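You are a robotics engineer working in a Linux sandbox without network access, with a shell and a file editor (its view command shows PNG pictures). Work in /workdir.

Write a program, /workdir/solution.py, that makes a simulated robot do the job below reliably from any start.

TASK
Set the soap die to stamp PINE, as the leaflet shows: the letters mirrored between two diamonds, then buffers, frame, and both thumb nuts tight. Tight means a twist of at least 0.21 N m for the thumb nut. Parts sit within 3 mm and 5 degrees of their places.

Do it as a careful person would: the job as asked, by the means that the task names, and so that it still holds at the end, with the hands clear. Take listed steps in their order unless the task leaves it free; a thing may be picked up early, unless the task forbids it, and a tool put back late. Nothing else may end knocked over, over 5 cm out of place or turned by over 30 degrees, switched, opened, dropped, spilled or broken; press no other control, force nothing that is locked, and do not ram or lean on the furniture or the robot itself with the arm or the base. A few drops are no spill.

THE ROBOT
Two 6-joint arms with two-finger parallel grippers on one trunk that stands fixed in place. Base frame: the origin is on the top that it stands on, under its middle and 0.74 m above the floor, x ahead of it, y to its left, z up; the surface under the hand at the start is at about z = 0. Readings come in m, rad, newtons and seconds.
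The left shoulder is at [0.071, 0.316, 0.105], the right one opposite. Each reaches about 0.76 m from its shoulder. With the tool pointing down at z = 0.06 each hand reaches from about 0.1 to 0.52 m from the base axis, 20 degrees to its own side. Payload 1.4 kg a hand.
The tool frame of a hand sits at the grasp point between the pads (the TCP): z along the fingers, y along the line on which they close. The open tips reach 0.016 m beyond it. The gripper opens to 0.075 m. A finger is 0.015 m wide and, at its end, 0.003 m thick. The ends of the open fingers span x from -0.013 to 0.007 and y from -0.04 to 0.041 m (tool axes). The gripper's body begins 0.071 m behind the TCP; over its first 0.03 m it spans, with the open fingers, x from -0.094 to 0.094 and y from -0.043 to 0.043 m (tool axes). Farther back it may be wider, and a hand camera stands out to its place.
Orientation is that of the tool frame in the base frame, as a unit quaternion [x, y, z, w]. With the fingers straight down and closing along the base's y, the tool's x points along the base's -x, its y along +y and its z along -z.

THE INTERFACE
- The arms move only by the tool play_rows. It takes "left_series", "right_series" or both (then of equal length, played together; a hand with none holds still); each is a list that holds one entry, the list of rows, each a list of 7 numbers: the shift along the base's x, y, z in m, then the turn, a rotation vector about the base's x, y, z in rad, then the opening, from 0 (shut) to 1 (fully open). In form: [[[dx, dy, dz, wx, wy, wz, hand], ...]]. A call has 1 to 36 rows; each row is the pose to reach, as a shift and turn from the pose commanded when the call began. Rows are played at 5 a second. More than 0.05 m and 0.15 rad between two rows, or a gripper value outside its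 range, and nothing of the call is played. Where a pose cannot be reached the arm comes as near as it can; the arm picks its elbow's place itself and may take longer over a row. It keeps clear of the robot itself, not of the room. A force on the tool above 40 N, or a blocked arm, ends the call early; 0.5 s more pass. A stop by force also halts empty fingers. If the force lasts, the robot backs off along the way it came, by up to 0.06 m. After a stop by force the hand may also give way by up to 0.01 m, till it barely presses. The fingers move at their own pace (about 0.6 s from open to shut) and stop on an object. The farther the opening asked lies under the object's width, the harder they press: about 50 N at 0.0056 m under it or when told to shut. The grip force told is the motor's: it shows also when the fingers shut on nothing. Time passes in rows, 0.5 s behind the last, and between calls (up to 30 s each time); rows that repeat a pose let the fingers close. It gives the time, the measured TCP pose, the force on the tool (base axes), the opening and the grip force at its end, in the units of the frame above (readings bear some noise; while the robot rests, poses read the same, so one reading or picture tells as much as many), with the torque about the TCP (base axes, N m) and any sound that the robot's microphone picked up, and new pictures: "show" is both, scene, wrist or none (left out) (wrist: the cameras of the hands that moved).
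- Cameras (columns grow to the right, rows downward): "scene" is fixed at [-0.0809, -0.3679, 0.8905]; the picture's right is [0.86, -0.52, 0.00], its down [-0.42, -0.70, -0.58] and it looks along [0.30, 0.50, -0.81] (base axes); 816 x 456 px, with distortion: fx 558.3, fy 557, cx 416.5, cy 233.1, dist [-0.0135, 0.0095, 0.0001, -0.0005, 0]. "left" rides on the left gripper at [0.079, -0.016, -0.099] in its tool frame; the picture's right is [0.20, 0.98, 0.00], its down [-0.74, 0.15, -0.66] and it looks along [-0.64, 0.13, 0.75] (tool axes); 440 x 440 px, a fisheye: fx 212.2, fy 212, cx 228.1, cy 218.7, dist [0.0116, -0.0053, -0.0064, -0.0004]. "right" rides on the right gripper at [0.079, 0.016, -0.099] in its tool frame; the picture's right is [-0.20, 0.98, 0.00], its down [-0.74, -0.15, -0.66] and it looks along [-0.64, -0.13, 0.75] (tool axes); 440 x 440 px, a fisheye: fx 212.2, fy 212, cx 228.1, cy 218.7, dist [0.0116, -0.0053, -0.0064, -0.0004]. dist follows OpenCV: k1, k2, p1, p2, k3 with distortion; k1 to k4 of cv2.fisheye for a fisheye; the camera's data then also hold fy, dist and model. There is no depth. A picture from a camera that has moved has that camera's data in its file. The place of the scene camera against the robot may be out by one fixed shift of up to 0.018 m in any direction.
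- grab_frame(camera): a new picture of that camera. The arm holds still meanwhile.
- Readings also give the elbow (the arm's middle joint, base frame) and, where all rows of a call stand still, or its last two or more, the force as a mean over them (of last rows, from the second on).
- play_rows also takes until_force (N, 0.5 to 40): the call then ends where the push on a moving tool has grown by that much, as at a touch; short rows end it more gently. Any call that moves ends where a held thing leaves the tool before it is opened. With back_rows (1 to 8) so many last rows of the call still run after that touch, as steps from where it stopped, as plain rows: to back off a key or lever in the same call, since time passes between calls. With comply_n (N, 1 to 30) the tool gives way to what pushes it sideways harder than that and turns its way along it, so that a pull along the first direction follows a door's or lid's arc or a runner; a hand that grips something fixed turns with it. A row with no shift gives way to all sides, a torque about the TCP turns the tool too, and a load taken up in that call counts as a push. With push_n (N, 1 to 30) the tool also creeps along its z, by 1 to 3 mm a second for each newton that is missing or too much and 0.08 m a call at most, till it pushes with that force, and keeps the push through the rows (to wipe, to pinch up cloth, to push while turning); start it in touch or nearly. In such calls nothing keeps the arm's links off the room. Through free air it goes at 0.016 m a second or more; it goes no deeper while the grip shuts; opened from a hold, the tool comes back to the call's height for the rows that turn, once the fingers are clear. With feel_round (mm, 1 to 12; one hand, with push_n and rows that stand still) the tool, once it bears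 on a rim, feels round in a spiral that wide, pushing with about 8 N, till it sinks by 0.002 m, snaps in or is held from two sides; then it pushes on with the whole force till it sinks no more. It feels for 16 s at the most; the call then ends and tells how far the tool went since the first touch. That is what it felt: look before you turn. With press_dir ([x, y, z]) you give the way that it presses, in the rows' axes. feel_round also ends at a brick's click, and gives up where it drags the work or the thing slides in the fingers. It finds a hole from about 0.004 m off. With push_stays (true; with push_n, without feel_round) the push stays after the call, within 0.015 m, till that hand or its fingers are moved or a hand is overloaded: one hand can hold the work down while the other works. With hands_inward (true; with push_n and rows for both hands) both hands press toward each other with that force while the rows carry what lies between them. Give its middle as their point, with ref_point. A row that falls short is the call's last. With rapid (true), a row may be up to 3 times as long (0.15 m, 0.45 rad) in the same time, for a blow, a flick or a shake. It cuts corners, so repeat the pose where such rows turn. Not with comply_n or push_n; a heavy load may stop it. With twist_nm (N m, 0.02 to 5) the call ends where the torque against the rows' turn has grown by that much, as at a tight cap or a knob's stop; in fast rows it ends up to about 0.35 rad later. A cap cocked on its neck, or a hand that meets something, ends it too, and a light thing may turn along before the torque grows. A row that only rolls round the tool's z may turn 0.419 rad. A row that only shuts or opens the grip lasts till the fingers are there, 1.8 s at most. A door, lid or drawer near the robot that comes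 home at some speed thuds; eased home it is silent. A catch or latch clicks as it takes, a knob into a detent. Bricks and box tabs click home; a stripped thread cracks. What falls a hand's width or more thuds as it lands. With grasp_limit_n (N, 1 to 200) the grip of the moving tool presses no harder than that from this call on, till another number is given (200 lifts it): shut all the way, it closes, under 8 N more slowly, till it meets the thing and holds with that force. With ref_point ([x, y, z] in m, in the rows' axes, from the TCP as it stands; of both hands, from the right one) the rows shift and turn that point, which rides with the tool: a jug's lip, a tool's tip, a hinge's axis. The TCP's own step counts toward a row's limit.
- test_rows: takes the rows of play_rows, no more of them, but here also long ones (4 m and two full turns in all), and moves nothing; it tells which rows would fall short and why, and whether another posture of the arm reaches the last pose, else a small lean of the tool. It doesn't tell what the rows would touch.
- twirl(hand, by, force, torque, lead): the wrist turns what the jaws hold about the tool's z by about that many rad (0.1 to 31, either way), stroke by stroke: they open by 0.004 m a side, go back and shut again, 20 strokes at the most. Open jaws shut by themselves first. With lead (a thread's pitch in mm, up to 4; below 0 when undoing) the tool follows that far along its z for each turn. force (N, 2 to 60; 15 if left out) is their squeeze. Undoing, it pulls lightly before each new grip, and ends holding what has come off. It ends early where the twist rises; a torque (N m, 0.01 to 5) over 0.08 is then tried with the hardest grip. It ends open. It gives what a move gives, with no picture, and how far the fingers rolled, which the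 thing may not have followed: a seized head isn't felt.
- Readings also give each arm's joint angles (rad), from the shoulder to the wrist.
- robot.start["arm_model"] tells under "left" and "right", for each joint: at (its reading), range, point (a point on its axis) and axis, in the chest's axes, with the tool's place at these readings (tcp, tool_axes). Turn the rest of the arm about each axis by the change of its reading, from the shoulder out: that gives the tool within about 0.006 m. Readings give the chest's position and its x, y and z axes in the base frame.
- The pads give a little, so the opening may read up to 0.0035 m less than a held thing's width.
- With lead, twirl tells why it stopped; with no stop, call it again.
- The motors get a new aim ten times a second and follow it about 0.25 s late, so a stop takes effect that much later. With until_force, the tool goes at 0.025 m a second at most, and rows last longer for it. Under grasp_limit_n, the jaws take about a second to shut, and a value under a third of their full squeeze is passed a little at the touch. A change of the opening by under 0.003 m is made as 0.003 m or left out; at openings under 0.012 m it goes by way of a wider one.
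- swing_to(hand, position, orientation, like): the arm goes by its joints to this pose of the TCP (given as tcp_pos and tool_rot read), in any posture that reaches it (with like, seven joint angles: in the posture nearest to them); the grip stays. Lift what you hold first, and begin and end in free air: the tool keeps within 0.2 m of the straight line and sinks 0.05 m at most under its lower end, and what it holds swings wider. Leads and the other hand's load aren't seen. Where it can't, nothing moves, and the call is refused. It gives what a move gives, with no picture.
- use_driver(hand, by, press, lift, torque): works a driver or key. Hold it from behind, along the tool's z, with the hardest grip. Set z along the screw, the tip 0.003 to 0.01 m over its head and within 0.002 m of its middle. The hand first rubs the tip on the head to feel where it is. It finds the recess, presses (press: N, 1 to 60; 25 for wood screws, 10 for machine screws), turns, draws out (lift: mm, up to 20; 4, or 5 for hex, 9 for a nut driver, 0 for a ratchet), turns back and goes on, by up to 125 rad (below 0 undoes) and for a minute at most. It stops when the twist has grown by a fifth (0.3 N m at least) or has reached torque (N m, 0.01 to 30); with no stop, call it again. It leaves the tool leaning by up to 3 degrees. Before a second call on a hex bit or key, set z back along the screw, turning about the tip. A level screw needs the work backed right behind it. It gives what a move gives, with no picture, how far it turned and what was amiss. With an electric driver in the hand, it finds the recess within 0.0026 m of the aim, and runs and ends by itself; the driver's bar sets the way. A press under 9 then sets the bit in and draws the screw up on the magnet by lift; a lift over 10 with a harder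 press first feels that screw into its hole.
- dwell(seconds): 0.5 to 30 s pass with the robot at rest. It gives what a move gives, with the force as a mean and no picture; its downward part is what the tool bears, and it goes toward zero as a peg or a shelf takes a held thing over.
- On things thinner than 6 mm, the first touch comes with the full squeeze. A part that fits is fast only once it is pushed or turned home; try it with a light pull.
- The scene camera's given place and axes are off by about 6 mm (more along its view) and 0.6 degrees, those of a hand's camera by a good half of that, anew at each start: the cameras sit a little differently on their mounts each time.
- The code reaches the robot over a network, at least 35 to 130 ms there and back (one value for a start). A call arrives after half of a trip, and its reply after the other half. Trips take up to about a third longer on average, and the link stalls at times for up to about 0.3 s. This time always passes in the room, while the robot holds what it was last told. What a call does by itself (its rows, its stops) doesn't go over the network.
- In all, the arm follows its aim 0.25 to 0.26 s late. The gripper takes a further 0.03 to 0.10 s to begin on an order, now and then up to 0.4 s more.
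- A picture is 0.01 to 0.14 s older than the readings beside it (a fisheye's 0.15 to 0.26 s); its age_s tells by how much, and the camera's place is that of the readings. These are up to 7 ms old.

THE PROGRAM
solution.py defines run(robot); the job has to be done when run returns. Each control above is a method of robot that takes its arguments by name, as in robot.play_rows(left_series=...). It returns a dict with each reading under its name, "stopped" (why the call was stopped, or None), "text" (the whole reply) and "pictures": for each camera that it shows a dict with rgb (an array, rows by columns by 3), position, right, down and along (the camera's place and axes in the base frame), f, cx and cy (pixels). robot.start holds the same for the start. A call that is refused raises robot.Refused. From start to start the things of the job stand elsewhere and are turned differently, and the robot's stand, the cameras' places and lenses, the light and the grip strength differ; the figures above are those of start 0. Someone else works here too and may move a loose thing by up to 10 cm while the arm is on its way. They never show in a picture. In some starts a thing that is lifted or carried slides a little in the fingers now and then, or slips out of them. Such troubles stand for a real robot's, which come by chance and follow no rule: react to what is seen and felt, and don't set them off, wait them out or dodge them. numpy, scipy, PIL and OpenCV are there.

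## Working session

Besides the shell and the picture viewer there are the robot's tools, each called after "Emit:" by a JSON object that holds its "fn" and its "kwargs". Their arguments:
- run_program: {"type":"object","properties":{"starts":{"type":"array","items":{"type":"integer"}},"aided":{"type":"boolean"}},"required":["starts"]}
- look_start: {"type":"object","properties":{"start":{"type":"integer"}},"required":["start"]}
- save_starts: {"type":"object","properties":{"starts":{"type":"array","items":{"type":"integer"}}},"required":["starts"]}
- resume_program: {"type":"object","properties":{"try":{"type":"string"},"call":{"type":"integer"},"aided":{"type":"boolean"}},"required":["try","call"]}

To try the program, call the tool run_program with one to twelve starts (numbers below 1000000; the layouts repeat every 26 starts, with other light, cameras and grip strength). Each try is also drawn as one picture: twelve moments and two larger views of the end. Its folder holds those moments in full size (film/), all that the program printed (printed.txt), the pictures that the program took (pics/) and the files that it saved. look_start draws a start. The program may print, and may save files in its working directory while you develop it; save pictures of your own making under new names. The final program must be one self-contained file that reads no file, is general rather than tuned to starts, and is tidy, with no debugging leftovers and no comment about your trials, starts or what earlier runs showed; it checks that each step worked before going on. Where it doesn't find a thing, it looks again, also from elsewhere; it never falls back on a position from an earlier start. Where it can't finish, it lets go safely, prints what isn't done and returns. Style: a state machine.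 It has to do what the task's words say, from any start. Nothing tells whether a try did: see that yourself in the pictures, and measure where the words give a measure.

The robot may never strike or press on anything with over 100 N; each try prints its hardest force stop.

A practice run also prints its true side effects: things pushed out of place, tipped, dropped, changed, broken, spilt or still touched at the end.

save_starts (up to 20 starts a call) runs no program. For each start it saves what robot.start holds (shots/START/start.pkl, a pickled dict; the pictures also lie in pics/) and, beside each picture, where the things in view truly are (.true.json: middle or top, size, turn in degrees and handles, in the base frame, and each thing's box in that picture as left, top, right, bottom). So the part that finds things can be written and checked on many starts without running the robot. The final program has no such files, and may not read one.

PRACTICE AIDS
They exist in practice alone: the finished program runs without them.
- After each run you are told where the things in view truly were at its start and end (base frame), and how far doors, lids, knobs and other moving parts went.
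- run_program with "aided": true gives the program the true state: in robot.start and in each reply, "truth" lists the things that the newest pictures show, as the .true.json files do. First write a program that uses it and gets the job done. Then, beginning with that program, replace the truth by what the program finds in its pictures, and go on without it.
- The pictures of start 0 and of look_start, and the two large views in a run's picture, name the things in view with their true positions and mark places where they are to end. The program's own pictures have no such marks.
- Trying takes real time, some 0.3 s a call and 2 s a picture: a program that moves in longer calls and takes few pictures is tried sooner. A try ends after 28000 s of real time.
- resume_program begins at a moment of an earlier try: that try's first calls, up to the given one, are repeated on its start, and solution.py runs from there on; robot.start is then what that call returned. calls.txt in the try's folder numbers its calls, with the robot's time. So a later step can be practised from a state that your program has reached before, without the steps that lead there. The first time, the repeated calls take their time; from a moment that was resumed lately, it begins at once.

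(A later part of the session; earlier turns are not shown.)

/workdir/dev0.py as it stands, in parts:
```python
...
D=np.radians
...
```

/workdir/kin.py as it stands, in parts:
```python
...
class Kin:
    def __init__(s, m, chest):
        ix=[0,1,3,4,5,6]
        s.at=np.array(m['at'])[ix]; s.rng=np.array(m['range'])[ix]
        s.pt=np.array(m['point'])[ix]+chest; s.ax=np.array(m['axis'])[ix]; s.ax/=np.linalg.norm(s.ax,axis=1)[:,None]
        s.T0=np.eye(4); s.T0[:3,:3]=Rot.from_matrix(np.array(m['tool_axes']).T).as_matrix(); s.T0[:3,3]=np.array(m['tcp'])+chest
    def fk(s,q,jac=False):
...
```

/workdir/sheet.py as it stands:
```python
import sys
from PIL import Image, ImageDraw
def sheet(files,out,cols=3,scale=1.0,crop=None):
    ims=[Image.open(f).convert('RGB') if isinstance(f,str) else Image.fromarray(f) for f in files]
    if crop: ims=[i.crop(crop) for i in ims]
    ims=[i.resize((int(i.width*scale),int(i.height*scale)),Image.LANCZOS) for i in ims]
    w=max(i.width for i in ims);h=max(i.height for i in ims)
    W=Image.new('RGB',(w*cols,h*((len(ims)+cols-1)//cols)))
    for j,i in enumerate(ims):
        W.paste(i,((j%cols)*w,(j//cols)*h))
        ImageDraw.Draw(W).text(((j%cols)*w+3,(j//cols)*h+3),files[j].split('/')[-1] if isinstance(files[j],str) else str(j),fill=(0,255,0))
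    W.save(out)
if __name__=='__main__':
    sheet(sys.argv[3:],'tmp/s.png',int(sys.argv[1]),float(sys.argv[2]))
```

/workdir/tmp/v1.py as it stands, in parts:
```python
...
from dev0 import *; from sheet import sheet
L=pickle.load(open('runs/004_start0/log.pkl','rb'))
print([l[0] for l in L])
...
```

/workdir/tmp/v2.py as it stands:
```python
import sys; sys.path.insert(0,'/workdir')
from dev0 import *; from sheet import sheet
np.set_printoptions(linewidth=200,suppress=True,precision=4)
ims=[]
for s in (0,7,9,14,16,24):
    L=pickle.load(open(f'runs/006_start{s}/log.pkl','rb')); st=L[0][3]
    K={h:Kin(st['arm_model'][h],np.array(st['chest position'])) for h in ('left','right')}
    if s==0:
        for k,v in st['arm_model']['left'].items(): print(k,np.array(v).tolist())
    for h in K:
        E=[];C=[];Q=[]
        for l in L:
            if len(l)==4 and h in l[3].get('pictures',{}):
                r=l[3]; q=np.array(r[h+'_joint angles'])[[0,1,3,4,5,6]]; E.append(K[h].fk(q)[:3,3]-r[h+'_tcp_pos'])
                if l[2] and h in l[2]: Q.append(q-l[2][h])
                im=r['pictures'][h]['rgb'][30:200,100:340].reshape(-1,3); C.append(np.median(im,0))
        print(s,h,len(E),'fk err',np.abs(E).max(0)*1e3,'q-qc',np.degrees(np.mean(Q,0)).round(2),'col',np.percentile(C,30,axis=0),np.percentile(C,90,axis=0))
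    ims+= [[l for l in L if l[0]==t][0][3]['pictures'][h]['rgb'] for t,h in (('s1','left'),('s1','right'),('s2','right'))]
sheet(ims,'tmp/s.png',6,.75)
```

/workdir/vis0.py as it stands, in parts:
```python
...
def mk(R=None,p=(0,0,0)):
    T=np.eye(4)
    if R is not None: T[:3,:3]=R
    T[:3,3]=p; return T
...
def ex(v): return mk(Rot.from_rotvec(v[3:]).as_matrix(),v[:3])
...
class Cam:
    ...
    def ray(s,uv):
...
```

View /workdir/tmp/s.png

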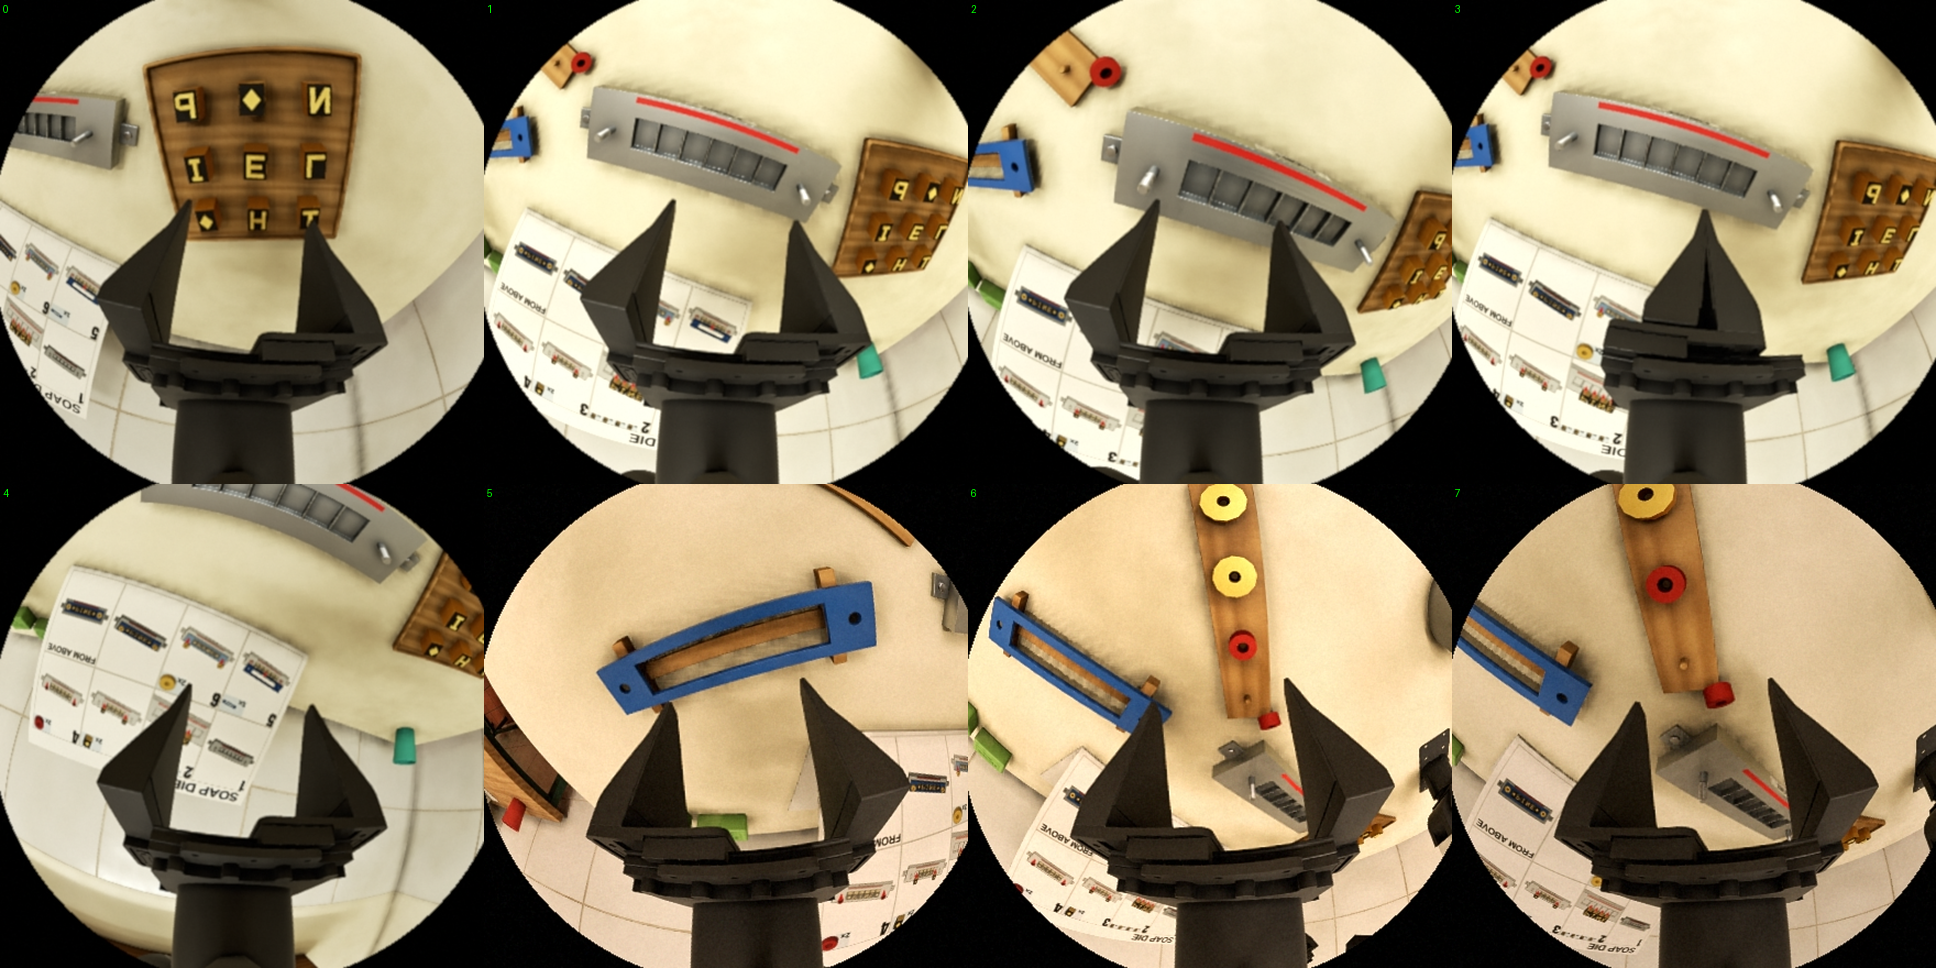

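```bash
cd /workdir; sed -i "s/if len(l)==4 and h in/if len(l)==4 and isinstance(l[3],dict) and h in/" tmp/v2.py; python3 tmp/v2.py | tail -12
```

```text
0 left 40 fk err [0.5315 0.6059 0.7132] q-qc [ 0.    0.14  0.01  0.03  0.01 -0.11] col [160.6 130.3  88.7] [234.1 224.1 185.1]
0 right 4 fk err [0.2353 0.3253 0.363 ] q-qc [ 0.04  0.26 -0.22  0.21 -0.22  0.1 ] col [218.8 188.9 140.8] [233.4 203.  155.7]
7 left 4 fk err [0.4195 0.3114 0.2644] q-qc [-0.04  0.47 -0.39  0.33 -0.24  0.12] col [219. 200. 151.] [222.4 204.1 157.2]
7 right 40 fk err [0.5653 0.4824 0.6014] q-qc [ 0.03  0.05  0.09  0.03 -0.05  0.08] col [141.2 116.6  83.1] [197.1 183.4 146.1]
9 left 38 fk err [0.5667 0.5536 0.7819] q-qc [ 0.    0.09  0.1   0.    0.01 -0.04] col [146.7 103.7  56.6] [226.7 206.4 171.9]
9 right 4 fk err [0.2572 0.2902 0.396 ] q-qc [ 0.04  0.43 -0.33  0.06 -0.08 -0.02] col [215.7 204.7 173.8] [220.1 209.1 178.7]
14 left 4 fk err [0.3386 0.526  0.3825] q-qc [-0.04 -0.06  0.01  0.01  0.01  0.15] col [184.1 178.7 146.5] [204.  201.  169.7]
14 right 40 fk err [0.6483 0.5291 0.5889] q-qc [-0.01 -0.08  0.22 -0.01 -0.05  0.05] col [151.4 135.9 100.7] [209.  207.3 182.1]
16 left 4 fk err [0.4563 0.2948 0.2664] q-qc [ 0.12  0.4  -0.3   0.09  0.1   0.08] col [200.4 190.3 144.4] [211.5 198.1 148.1]
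16 right 40 fk err [0.4532 0.8186 0.5574] q-qc [ 0.01  0.04  0.18 -0.01 -0.05 -0.  ] col [140.3 117.7  87.7] [191.1 181.1 141.1]
24 left 37 fk err [0.6218 0.3819 0.6842] q-qc [-0.04  0.13 -0.1   0.09 -0.02 -0.03] col [138.   91.4  41.6] [225.  209.  170.4]
24 right 4 fk err [0.5207 0.0806 0.4463] q-qc [ 0.1   0.71 -0.67  0.17 -0.09  0.04] col [218.5 203.6 154.2] [226.9 211.9 164.2]
```

View /workdir/tmp/s.png

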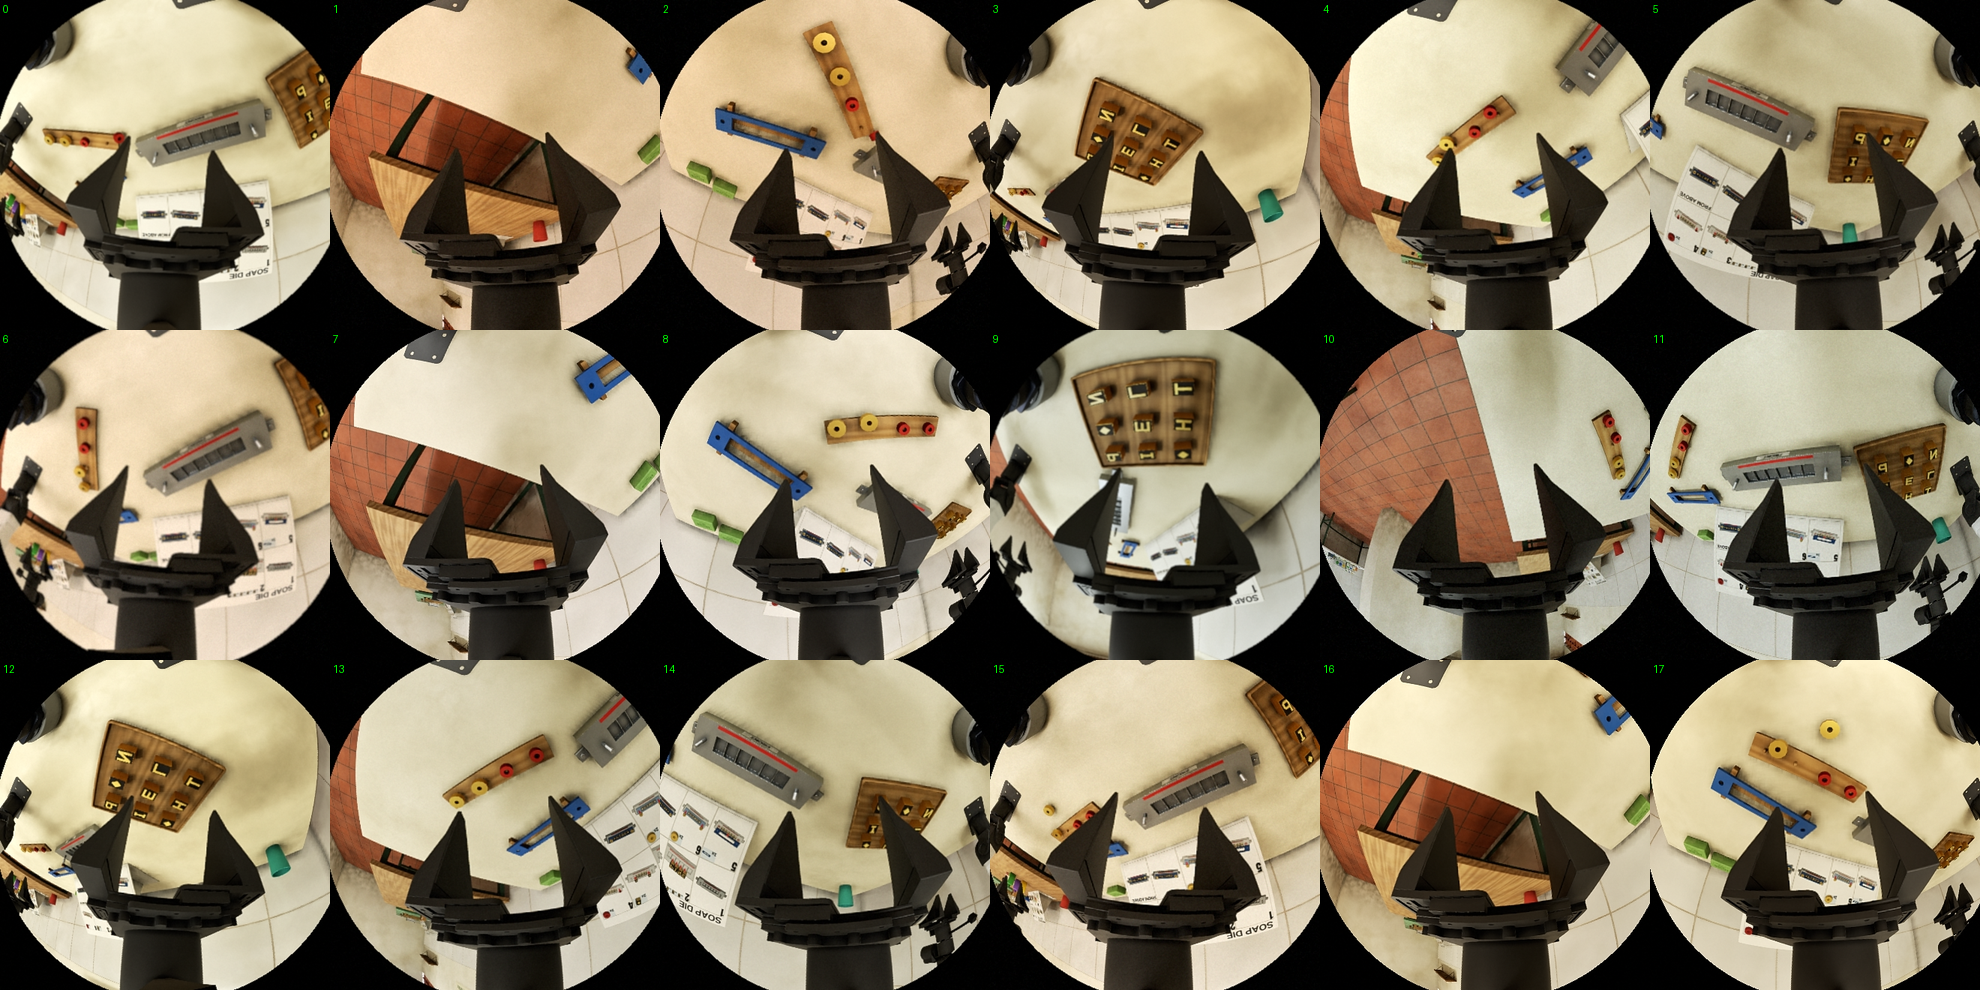

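```bash
cd /workdir; cat > tmp/v3.py <<'E'
import sys; sys.path.insert(0,'/workdir')
from dev0 import *; from sheet import sheet
L=pickle.load(open('runs/004_start0/log.pkl','rb'))
ims=[]
for t in ['die0','op0']:
    l=[l for l in L if l[0]==t][0]; im=l[3]['pictures'][l[1]]['rgb']; print(t,l[3]['left_opening'])
    im=(255*(im/255.)**.5).astype(np.uint8)[170:390,70:370]; im=cv2.resize(im,None,fx=3,fy=3,interpolation=cv2.INTER_CUBIC)
    for x in range(80,370,20): cv2.putText(im,str(x),((x-70)*3-10,12),0,.35,(255,0,0)); im[:,(x-70)*3+1][::6]=(255,0,0)
    for y in range(180,390,20): cv2.putText(im,str(y),(0,(y-170)*3+4),0,.35,(255,0,0)); im[(y-170)*3+1][::6]=(255,0,0)
    ims.append(im)
sheet(ims,'tmp/s.png',2,1)
E
python3 tmp/v3.py
```

```text
die0 0.075
op0 0.0
```

View /workdir/tmp/s.png

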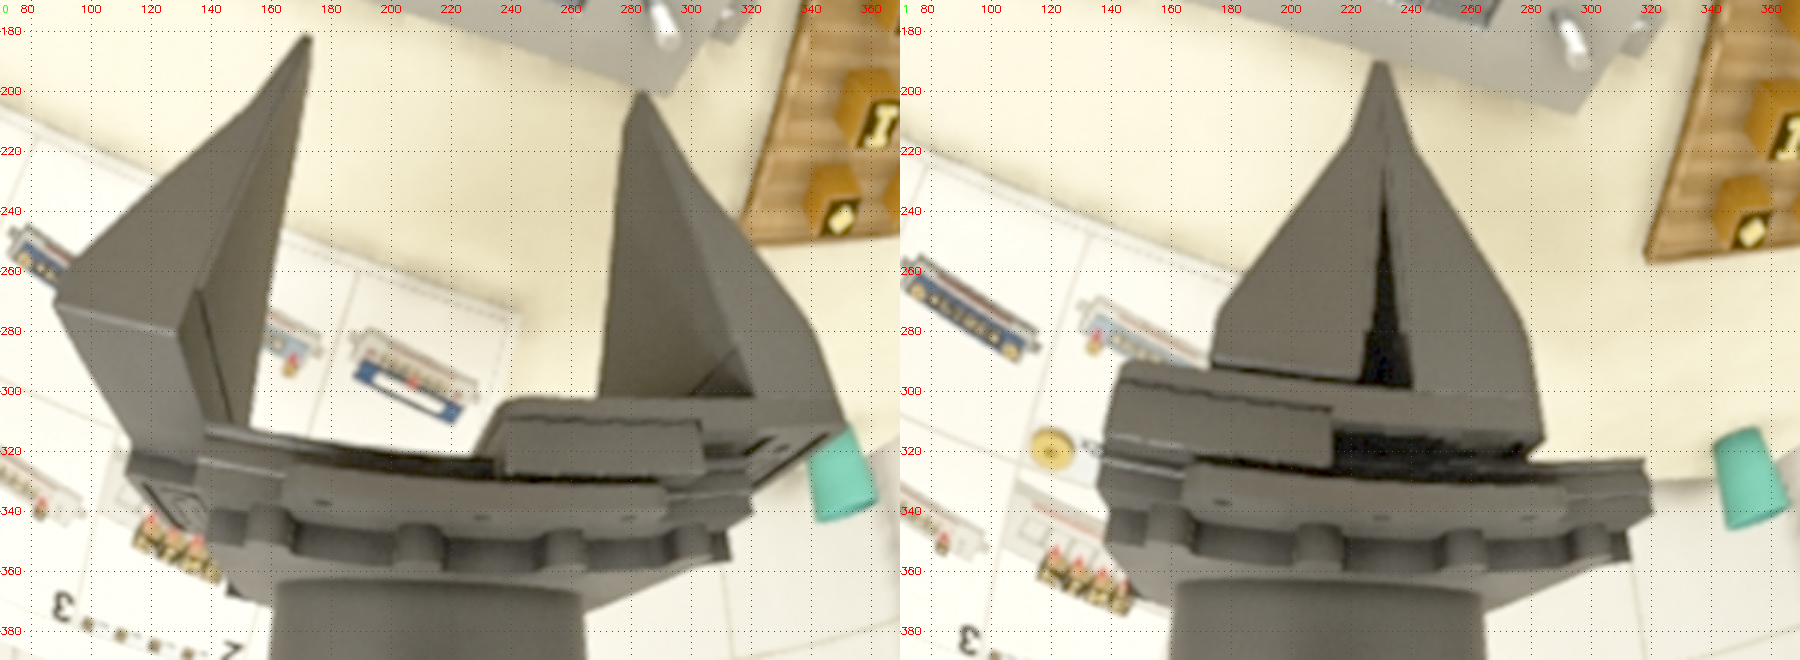

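```bash
cd /workdir; cat > tmp/v4.py <<'E'
import sys; sys.path.insert(0,'/workdir')
from dev0 import *
np.set_printoptions(suppress=True,precision=1)
L=pickle.load(open('runs/004_start0/log.pkl','rb')); c=Cam(L[0][3]['pictures']['left'])
X=mk(Rot.from_rotvec(np.radians([-34.41,-28.01,74.69])).as_matrix(),[.079,-.016,-.0992])@ex(np.r_[-.0009,-.0015,-.0041,D([-.2,.2,.2])])
for n,a,b,sg in (('tip-',(171.5,181),(228,190),-1),('knuck-',(87,271),(175,274),-1),('inner-',(129,280),(225,281),-1),('kink-',(152,205),(219,219),-1),('tip+',(283,199),(231,190),1),('knuck+',(341,281),(278,280),1),('kink+',(297,222),(241,220),1)):
    R=c.ray(np.array([a,b],float))@X[:3,:3].T; t=np.linalg.lstsq(np.c_[R[0],-R[1]],[0,sg*.0375,0],rcond=None)[0]; print(n,(X[:3,3]+R[1]*t[1])*1e3)
for n,a,y in (('far-',(153,312),-.0375),('far-',(163,245),-.0375),('far-',(173,190),-.0375),('near-',(135,267),-.0375),('near-',(160,205),-.0375),('far+',(269,302),.0375),('far+',(273,255),.0375),('far+',(278,210),.0375),('near+',(315,286),.0375),('near+',(293,230),.0375)):
    R=c.ray(np.array(a,float))@X[:3,:3].T; print(n,(X[:3,3]+R*(y-X[1,3])/R[1])*1e3)
for a in ((190,317),(250,303),(300,303),(150,291)):
    R=c.ray(np.array(a,float))@X[:3,:3].T; print('body',a,R, np.degrees(np.arctan2(-R[0],R[2])))
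E
python3 tmp/v4.py
```

```text
tip- [ 7.  -1.5 15.1]
knuck- [ 12.9 -23.7 -57. ]
inner- [ 13.4  -4.3 -57.5]
kink- [  7.1  -6.7 -14.9]
tip+ [ 6.1  0.7 17.1]
knuck+ [  6.3  21.8 -50.1]
kink+ [ 1.2  7.6 -6. ]
far- [-39.6 -37.5 -53.2]
far- [-20.5 -37.5 -15.8]
far- [  0.8 -37.5  14.3]
near- [ 19.9 -37.5 -61.3]
near- [ 16.1 -37.5 -21.5]
far+ [-42.9  37.5 -36.2]
far+ [-24.7  37.5  -8.2]
far+ [-2.9 37.5 16. ]
near+ [ 11.4  37.5 -55.8]
near+ [  7.1  37.5 -14.8]
body (190, 317) [-0.9  0.   0.4] 68.37908856173136
body (250, 303) [-0.9  0.3  0.4] 63.14085615700069
body (300, 303) [-0.8  0.5  0.4] 62.67895218798522
body (150, 291) [-0.9 -0.2  0.4] 63.10370620939875
```

```bash
mkdir -p /workdir/src; cd /workdir
cat > src/10_geometry.py <<'E'
import itertools
from dataclasses import dataclass, field

import cv2
import numpy as np
from scipy.spatial.transform import Rotation

DEG = np.pi / 180
MM = 1e-3
X, Y, Z = np.eye(3)


# ---------------------------------------------------------------- geometry

def unit(v):
    return v / (np.linalg.norm(v, axis=-1, keepdims=True) + 1e-12)


def rot(vector):
    return Rotation.from_rotvec(vector).as_matrix()


def pose(rotation=np.eye(3), place=(0, 0, 0)):
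    """A 4x4 pose, or a stack of them."""
    rotation = np.asarray(rotation)
    T = np.zeros(rotation.shape[:-2] + (4, 4))
    T[..., :3, :3], T[..., :3, 3], T[..., 3, 3] = rotation, place, 1
    return T


def flat(x=0.0, y=0.0, z=0.0, yaw=0.0):
    return pose(rot(Z * yaw), (x, y, z))


def inv(T):
    back = np.swapaxes(T[..., :3, :3], -1, -2)
    return pose(back, -(back @ T[..., :3, 3:])[..., 0])


def apply(T, points):
    return np.asarray(points) @ T[:3, :3].T + T[:3, 3]


def heading(T):
    return np.arctan2(T[1, 0], T[0, 0])


def wrap(angle, period=2 * np.pi):
    return (angle + period / 2) % period - period / 2


def angle_between(a, b):
    return np.arccos(np.clip(np.dot(unit(a), unit(b)), -1, 1))


def moved(T, step):
    """T shifted by step[:3] and turned about its own origin by step[3:], in base axes."""
    step = np.asarray(step, float)
    return pose(rot(step[..., 3:]) @ T[..., :3, :3], T[..., :3, 3] + step[..., :3])


def shifted(T, shift):
    return pose(T[..., :3, :3], T[..., :3, 3] + shift)


def step_to(A, B):
    """The step for which moved(A, step) is B."""
    turn = Rotation.from_matrix(B[..., :3, :3] @ np.swapaxes(A[..., :3, :3], -1, -2)).as_rotvec()
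    return np.concatenate([B[..., :3, 3] - A[..., :3, 3], turn], -1)


def upright(T, z):
    """T laid level at the height z, with its heading kept."""
    return flat(T[0, 3], T[1, 3], z, heading(T))


def spread(shift_mm, turn_deg, axes=np.eye(3)):
    """The covariance of a step, from its standard deviations along and about the given axes."""
    deviations = np.r_[np.broadcast_to(shift_mm, 3) * MM, np.broadcast_to(turn_deg, 3) * DEG]
    both = np.kron(np.eye(2), axes)
    return both @ np.diag(deviations ** 2) @ both.T


def lever(offset):
    """The matrix that carries a small step over to a point at this offset."""
    M = np.eye(6)
    M[:3, 3:] = np.cross(np.eye(3), offset).T
    return M
E
cat > src/20_arm.py <<'E'


# ---------------------------------------------------------------- the arms

SIDES = ('left', 'right')
JOINTS = [0, 1, 3, 4, 5, 6]
FULL_OPENING = 0.075
MOUNTS = {'left': pose(rot(np.array([-34.41, -28.01, 74.69]) * DEG), (0.079, -0.016, -0.0992)),
          'right': pose(rot(np.array([-29.55, -36.29, 96.76]) * DEG), (0.079, 0.016, -0.0992))}
FRICTION_LAG = np.array([0.25, 0.7, 0.6, 0.45, 0.35, 0.3]) * DEG
JOINT_MARGIN = np.array([5, 5, 3, 2, 5, 3]) * DEG

# How an arm truly stands against its readings: the usual size and the spread of each error.
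OFFSET, SAG, PLAY, STAND, MOUNT = slice(0, 6), slice(6, 12), slice(12, 18), slice(18, 21), slice(21, 27)
ERROR_MEAN = np.r_[np.zeros(6), np.array([0, 0, 0.4, 0.8, 0.8, 0]) * DEG, np.array([0.22, 0, 0, 0, 0.09, 0]) * DEG,
                   0, -0.3 * DEG, -1.8 * DEG, np.zeros(6)]
ERROR_SPREAD = np.r_[np.array([2, 2.5, 2.5, 3, 3, 5]) * DEG, np.array([0.01, 0.15, 0.2, 0.4, 0.6, 0.01]) * DEG,
                     np.array([0.1, 0.02, 0.02, 0.02, 0.06, 0.05]) * DEG, 1.5 * MM, 0.4 * DEG, 0.6 * DEG,
                     np.array([3, 3, 7]) * MM, np.full(3, 0.4 * DEG)]


class Arm:
    """The kinematics of one arm, its learnt errors, and what it was last told and read."""

    def __init__(self, start, side):
        model, chest = start['arm_model'][side], np.array(start['chest position'])
        self.side = side
        self.zero = np.array(model['at'])[JOINTS]
        self.limits = np.array(model['range'])[JOINTS].T
        self.points = np.array(model['point'])[JOINTS] + chest
        self.axes = unit(np.array(model['axis'])[JOINTS])
        self.skews = np.array([np.cross(np.eye(3), axis) for axis in self.axes])
        self.tool0 = pose(Rotation.from_matrix(np.array(model['tool_axes']).T).as_matrix(), model['tcp'] + chest)
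        self.foot = self.points[0]
        self.errors = ERROR_MEAN.copy()
        self.q, self.command = self.zero.copy(), self.zero.copy()
        self.grip = self.opening = FULL_OPENING
        self.white = None

    def chain(self, q):
        """The tool's pose as read, and each joint's axis and point, for one or many postures."""
        turn = (q - self.zero)[..., None, None]
        R = np.eye(3) + np.sin(turn) * self.skews + (1 - np.cos(turn)) * (self.skews @ self.skews)
        links = pose(R, self.points - (R @ self.points[..., None])[..., 0])
        for i in range(1, 6):
            links[..., i, :, :] = links[..., i - 1, :, :] @ links[..., i, :, :]
        axes = (links[..., :3, :3] @ self.axes[..., None])[..., 0]
        points = (links[..., :3, :3] @ self.points[..., None])[..., 0] + links[..., :3, 3]
        return links[..., 5, :, :] @ self.tool0, axes, points

    def jacobian(self, q):
        T, axes, points = self.chain(q)
        return T, np.swapaxes(np.concatenate([np.cross(axes, T[..., None, :3, 3] - points), axes], -1), -1, -2)

    def load(self, q):
        """The torque that the arm's own weight puts on each joint."""
        T, axes, p = self.chain(q)
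        p = np.moveaxis(p, -2, 0)
        masses = ((1.4, (p[1] + p[2]) / 2, 1), (1.0, (p[2] + p[3]) / 2, 2), (0.45, p[4], 3),
                  (0.75, 0.6 * p[5] + 0.4 * T[..., :3, 3], 5))
        moments = sum(np.cross(centre - p, -9.81 * mass * Z).T * (np.arange(6) <= last)
                      for mass, centre, last in masses)
        return (np.moveaxis(moments.T, 0, -2) * axes).sum(-1)

    def stand(self, errors):
        lift, roll, pitch = errors[STAND]
        R = rot([roll, pitch, 0])
        return pose(R, self.foot - R @ self.foot + lift * Z)

    def tool_at(self, q, play=0.0, errors=None, load=None):
        """Where the tool truly is when the joints read q."""
        e = self.errors if errors is None else errors
        load = self.load(q) if load is None else load
        return self.stand(e) @ self.chain(q + e[OFFSET] + e[SAG] * load + e[PLAY] * play)[0]

    def mount(self, errors=None):
        return MOUNTS[self.side] @ moved(np.eye(4), (self.errors if errors is None else errors)[MOUNT])

    @property
    def play(self):
        return np.tanh((self.q - self.command) / 0.002)

    @property
    def tool(self):
        return self.tool_at(self.q, self.play)

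    def solve(self, T):
        """The joint readings that put the tool at T (one pose or many), and whether it is in reach."""
        goal = inv(self.stand(self.errors)) @ T
        q = np.zeros(T.shape[:-2] + (6,)) + [0, 0.3, 1.5, 1.2, np.pi / 2, 0]
        azimuth = self.azimuth(goal[..., :3, 3])
        q[..., 0] = azimuth * self.axes[0, 2]
        q[..., 5] = wrap(np.arctan2(-goal[..., 0, 1], goal[..., 1, 1]) - azimuth)
        for _ in range(25):
            now, J = self.jacobian(q)
            miss = step_to(now, goal)
            Jt = np.swapaxes(J, -1, -2)
            change = np.linalg.solve(Jt @ J + 2e-5 * np.eye(6), Jt @ miss[..., None])[..., 0]
            q = q + change / np.maximum(1, np.abs(change).max(-1, keepdims=True) / 0.4)
            if np.abs(miss).max() < 1e-5:
                break
        q[..., 5] = wrap(q[..., 5])
        q = q - self.errors[OFFSET] - self.errors[SAG] * self.load(q - self.errors[OFFSET])
        inside = (q > self.limits[0] + JOINT_MARGIN) & (q < self.limits[1] - JOINT_MARGIN)
        return q, inside.all(-1) & (np.abs(miss).max(-1) < 3e-4)

    def azimuth(self, place):
        return np.arctan2(place[..., 1] - self.foot[1], place[..., 0] - self.foot[0])

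    def radius(self, place):
        return np.hypot(place[..., 1] - self.foot[1], place[..., 0] - self.foot[0])

    def read(self, reply):
        """Takes the joint angles from a reply and sharpens them with the finer reading of the TCP."""
        q = np.array(reply[f'{self.side}_joint angles'])[JOINTS]
        T, J = self.jacobian(q)
        miss = reply[f'{self.side}_tcp_pos'] - T[:3, 3]
        self.q = q + J[:3].T @ np.linalg.solve(J[:3] @ J[:3].T + 0.002 * np.eye(3), miss)
        self.opening = reply[f'{self.side}_opening']


def hand_down(place, yaw):
    """The tool pointing down at a place, closing across the direction yaw."""
    return pose(rot(Z * yaw) @ np.diag([-1.0, 1, -1]), place)
E
cat > src/30_view.py <<'E'


# ---------------------------------------------------------------- pictures

FINGER_SECTIONS = ((0.0165, -0.005, 0.007, 0.003), (-0.012, -0.020, 0.012, 0.008),
                   (-0.056, -0.040, 0.018, 0.024), (-0.075, -0.040, 0.018, 0.024))
FINGER_TIPS = np.array([[0.0043, -0.039, 0.0153], [0.0043, 0.039, 0.0153]])
TABLE_COLOUR = np.array([220.0, 208.0, 168.0])


class View:
    """One picture of a hand camera, with the arm's state when it was taken."""

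    def __init__(self, arm, picture):
        self.arm, self.raw = arm, picture['rgb']
        self.focal = np.array([picture['f'], picture['fy']])
        self.centre = np.array([picture['cx'], picture['cy']])
        self.distortion = np.array(picture['dist'])
        self.q, self.play, self.opening = arm.q.copy(), arm.play, arm.opening
        self.load = arm.load(self.q)
        self._colour = self._clear = None
        self.update()

    def update(self):
        self.tool = self.arm.tool_at(self.q, self.play, load=self.load)
        self.camera = self.tool @ self.arm.mount()
        self.eye = self.camera[:3, 3]

    def _bend(self, angle):
        return 1 + np.polyval(np.r_[self.distortion[::-1], 0], angle ** 2)

    def project_local(self, points):
        radius = np.hypot(points[..., 0], points[..., 1]) + 1e-12
        angle = np.arctan2(radius, points[..., 2])
        return points[..., :2] * (angle * self._bend(angle) / radius)[..., None] * self.focal + self.centre

    def project(self, points):
        return self.project_local(apply(inv(self.camera), points))

    def rays_local(self, pixels):
        plane = (np.asarray(pixels, float) - self.centre) / self.focal
        radius = np.linalg.norm(plane, axis=-1, keepdims=True) + 1e-12
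        angle = radius
        for _ in range(6):
            angle = radius / self._bend(angle)
        return np.concatenate([plane * np.sin(angle) / radius, np.cos(angle)], -1)

    def ground(self, pixels, z):
        """Where the rays of these pixels meet the level z."""
        rays = self.rays_local(pixels) @ self.camera[:3, :3].T
        return self.eye + rays * (z - self.eye[2]) / np.minimum(rays[..., 2:], -1e-3)

    @property
    def colour(self):
        """The picture with the camera's colour cast taken out, so that the table has its usual colour."""
        if self._colour is None:
            self._colour = (self.raw * (TABLE_COLOUR / self.arm.white)).astype(np.float32)
        return self._colour

    @property
    def clear(self):
        """Which pixels lie inside the lens's circle and beside the hand."""
        if self._clear is None:
            rows, columns = np.indices(self.raw.shape[:2])
            rays = self.rays_local(np.dstack([columns, rows])[::4, ::4])
            in_tool = rays @ self.arm.mount()[:3, :3].T
            free = (rays[..., 2] > np.cos(58.5 * DEG)) & (np.arctan2(-in_tool[..., 0], in_tool[..., 2]) < 60 * DEG)
            mask = cv2.resize(free.astype(np.uint8), rows.shape[::-1], interpolation=cv2.INTER_NEAREST)
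            for side in (-1, 1):
                rings = [[(x, side * (self.opening / 2 + y), z) for x in (x0, x1) for y in (0, thick)]
                         for z, x0, x1, thick in FINGER_SECTIONS]
                for a, b in zip(rings, rings[1:]):
                    corners = self.project_local(apply(inv(self.arm.mount()), np.array(a + b)))
                    cv2.fillConvexPoly(mask, cv2.convexHull(np.round(corners).astype(np.int32)), 0)
            self._clear = cv2.erode(mask, np.ones((5, 5), np.uint8))
        return self._clear

    def sample(self, image, pixels, how=cv2.INTER_LINEAR):
        grid = pixels.astype(np.float32).reshape(-1, pixels.shape[-2], 2)
        return cv2.remap(image, grid, None, how).reshape(pixels.shape[:-1] + image.shape[2:])

    def sees(self, points, blockers=()):
        """Which of these points are in the picture, hidden neither by the hand nor by a blocking body."""
        seen = self.sample(self.clear, self.project(points), cv2.INTER_NEAREST) > 0
        for body in blockers:
            seen &= ~body.hides(self.eye, points)
        return seen

    def forget_pixels(self):
        self._colour = self._clear = None
E
cat > build.py <<'E'
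"""python3 build.py [devfile]: src/*.py -> lib.py; solution.py = lib (+ devfile)"""
import glob,sys
s=''.join(open(f).read() for f in sorted(glob.glob('/workdir/src/*.py')))
open('/workdir/lib.py','w').write(s)
if len(sys.argv)>1:
    open('/workdir/solution.py','w').write(s+('' if sys.argv[1]=='final' else '\n\n'+open(sys.argv[1]).read()))
E
python3 build.py; cat > tmp/c1.py <<'E'
import sys,pickle,time; sys.path.insert(0,'/workdir')
from lib import *
from sheet import sheet
np.set_printoptions(linewidth=200,suppress=True,precision=3)
L=pickle.load(open('runs/006_start0/log.pkl','rb')); st=L[0][3]
a=Arm(st,'left'); print(a.load(a.q), a.load(np.array([a.q,a.q]))[1])
for yaw in (-1.5,0,1.2):
    T=hand_down([.3,.2,.05],yaw); t=time.time(); q,ok=a.solve(T); print(q,ok,step_to(a.tool_at(q),T)*1e3,time.time()-t)
Ts=np.array([hand_down([.3,y,.05],-.5) for y in np.linspace(-.2,.6,1000)]); t=time.time(); q,ok=a.solve(Ts); print(ok.mean(),time.time()-t)
ims=[]
for s,h in ((0,'left'),(9,'left'),(9,'right'),(16,'right')):
    L=pickle.load(open(f'runs/006_start{s}/log.pkl','rb')); a=Arm(L[0][3],h); v=View(a,L[2][3]['pictures'][h]); im=v.raw.copy(); im[v.clear==0]=im[v.clear==0]//2+np.uint8([0,0,120]); ims.append(im)
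sheet(ims,'tmp/s.png',4,1)
E
OMP_NUM_THREADS=1 python3 tmp/c1.py
```

```text
[ 0.     4.657  4.309  0.106 -0.113  0.001] [ 0.     4.657  4.309  0.106 -0.113  0.001]
[ 0.529  0.121  2.008  1.014  1.561 -0.972] True [ 0.285 -0.166  0.108 -0.586 -1.029 -0.013] 0.0011780261993408203
[0.336 0.191 1.93  1.024 1.565 0.336] True [ 0.298 -0.106  0.086 -0.382 -1.077 -0.006] 0.000827789306640625
[0.225 0.049 2.085 1.009 1.567 1.425] True [ 0.332 -0.079  0.134 -0.29  -1.189 -0.002] 0.0009131431579589844
0.852 0.07437825202941895
```

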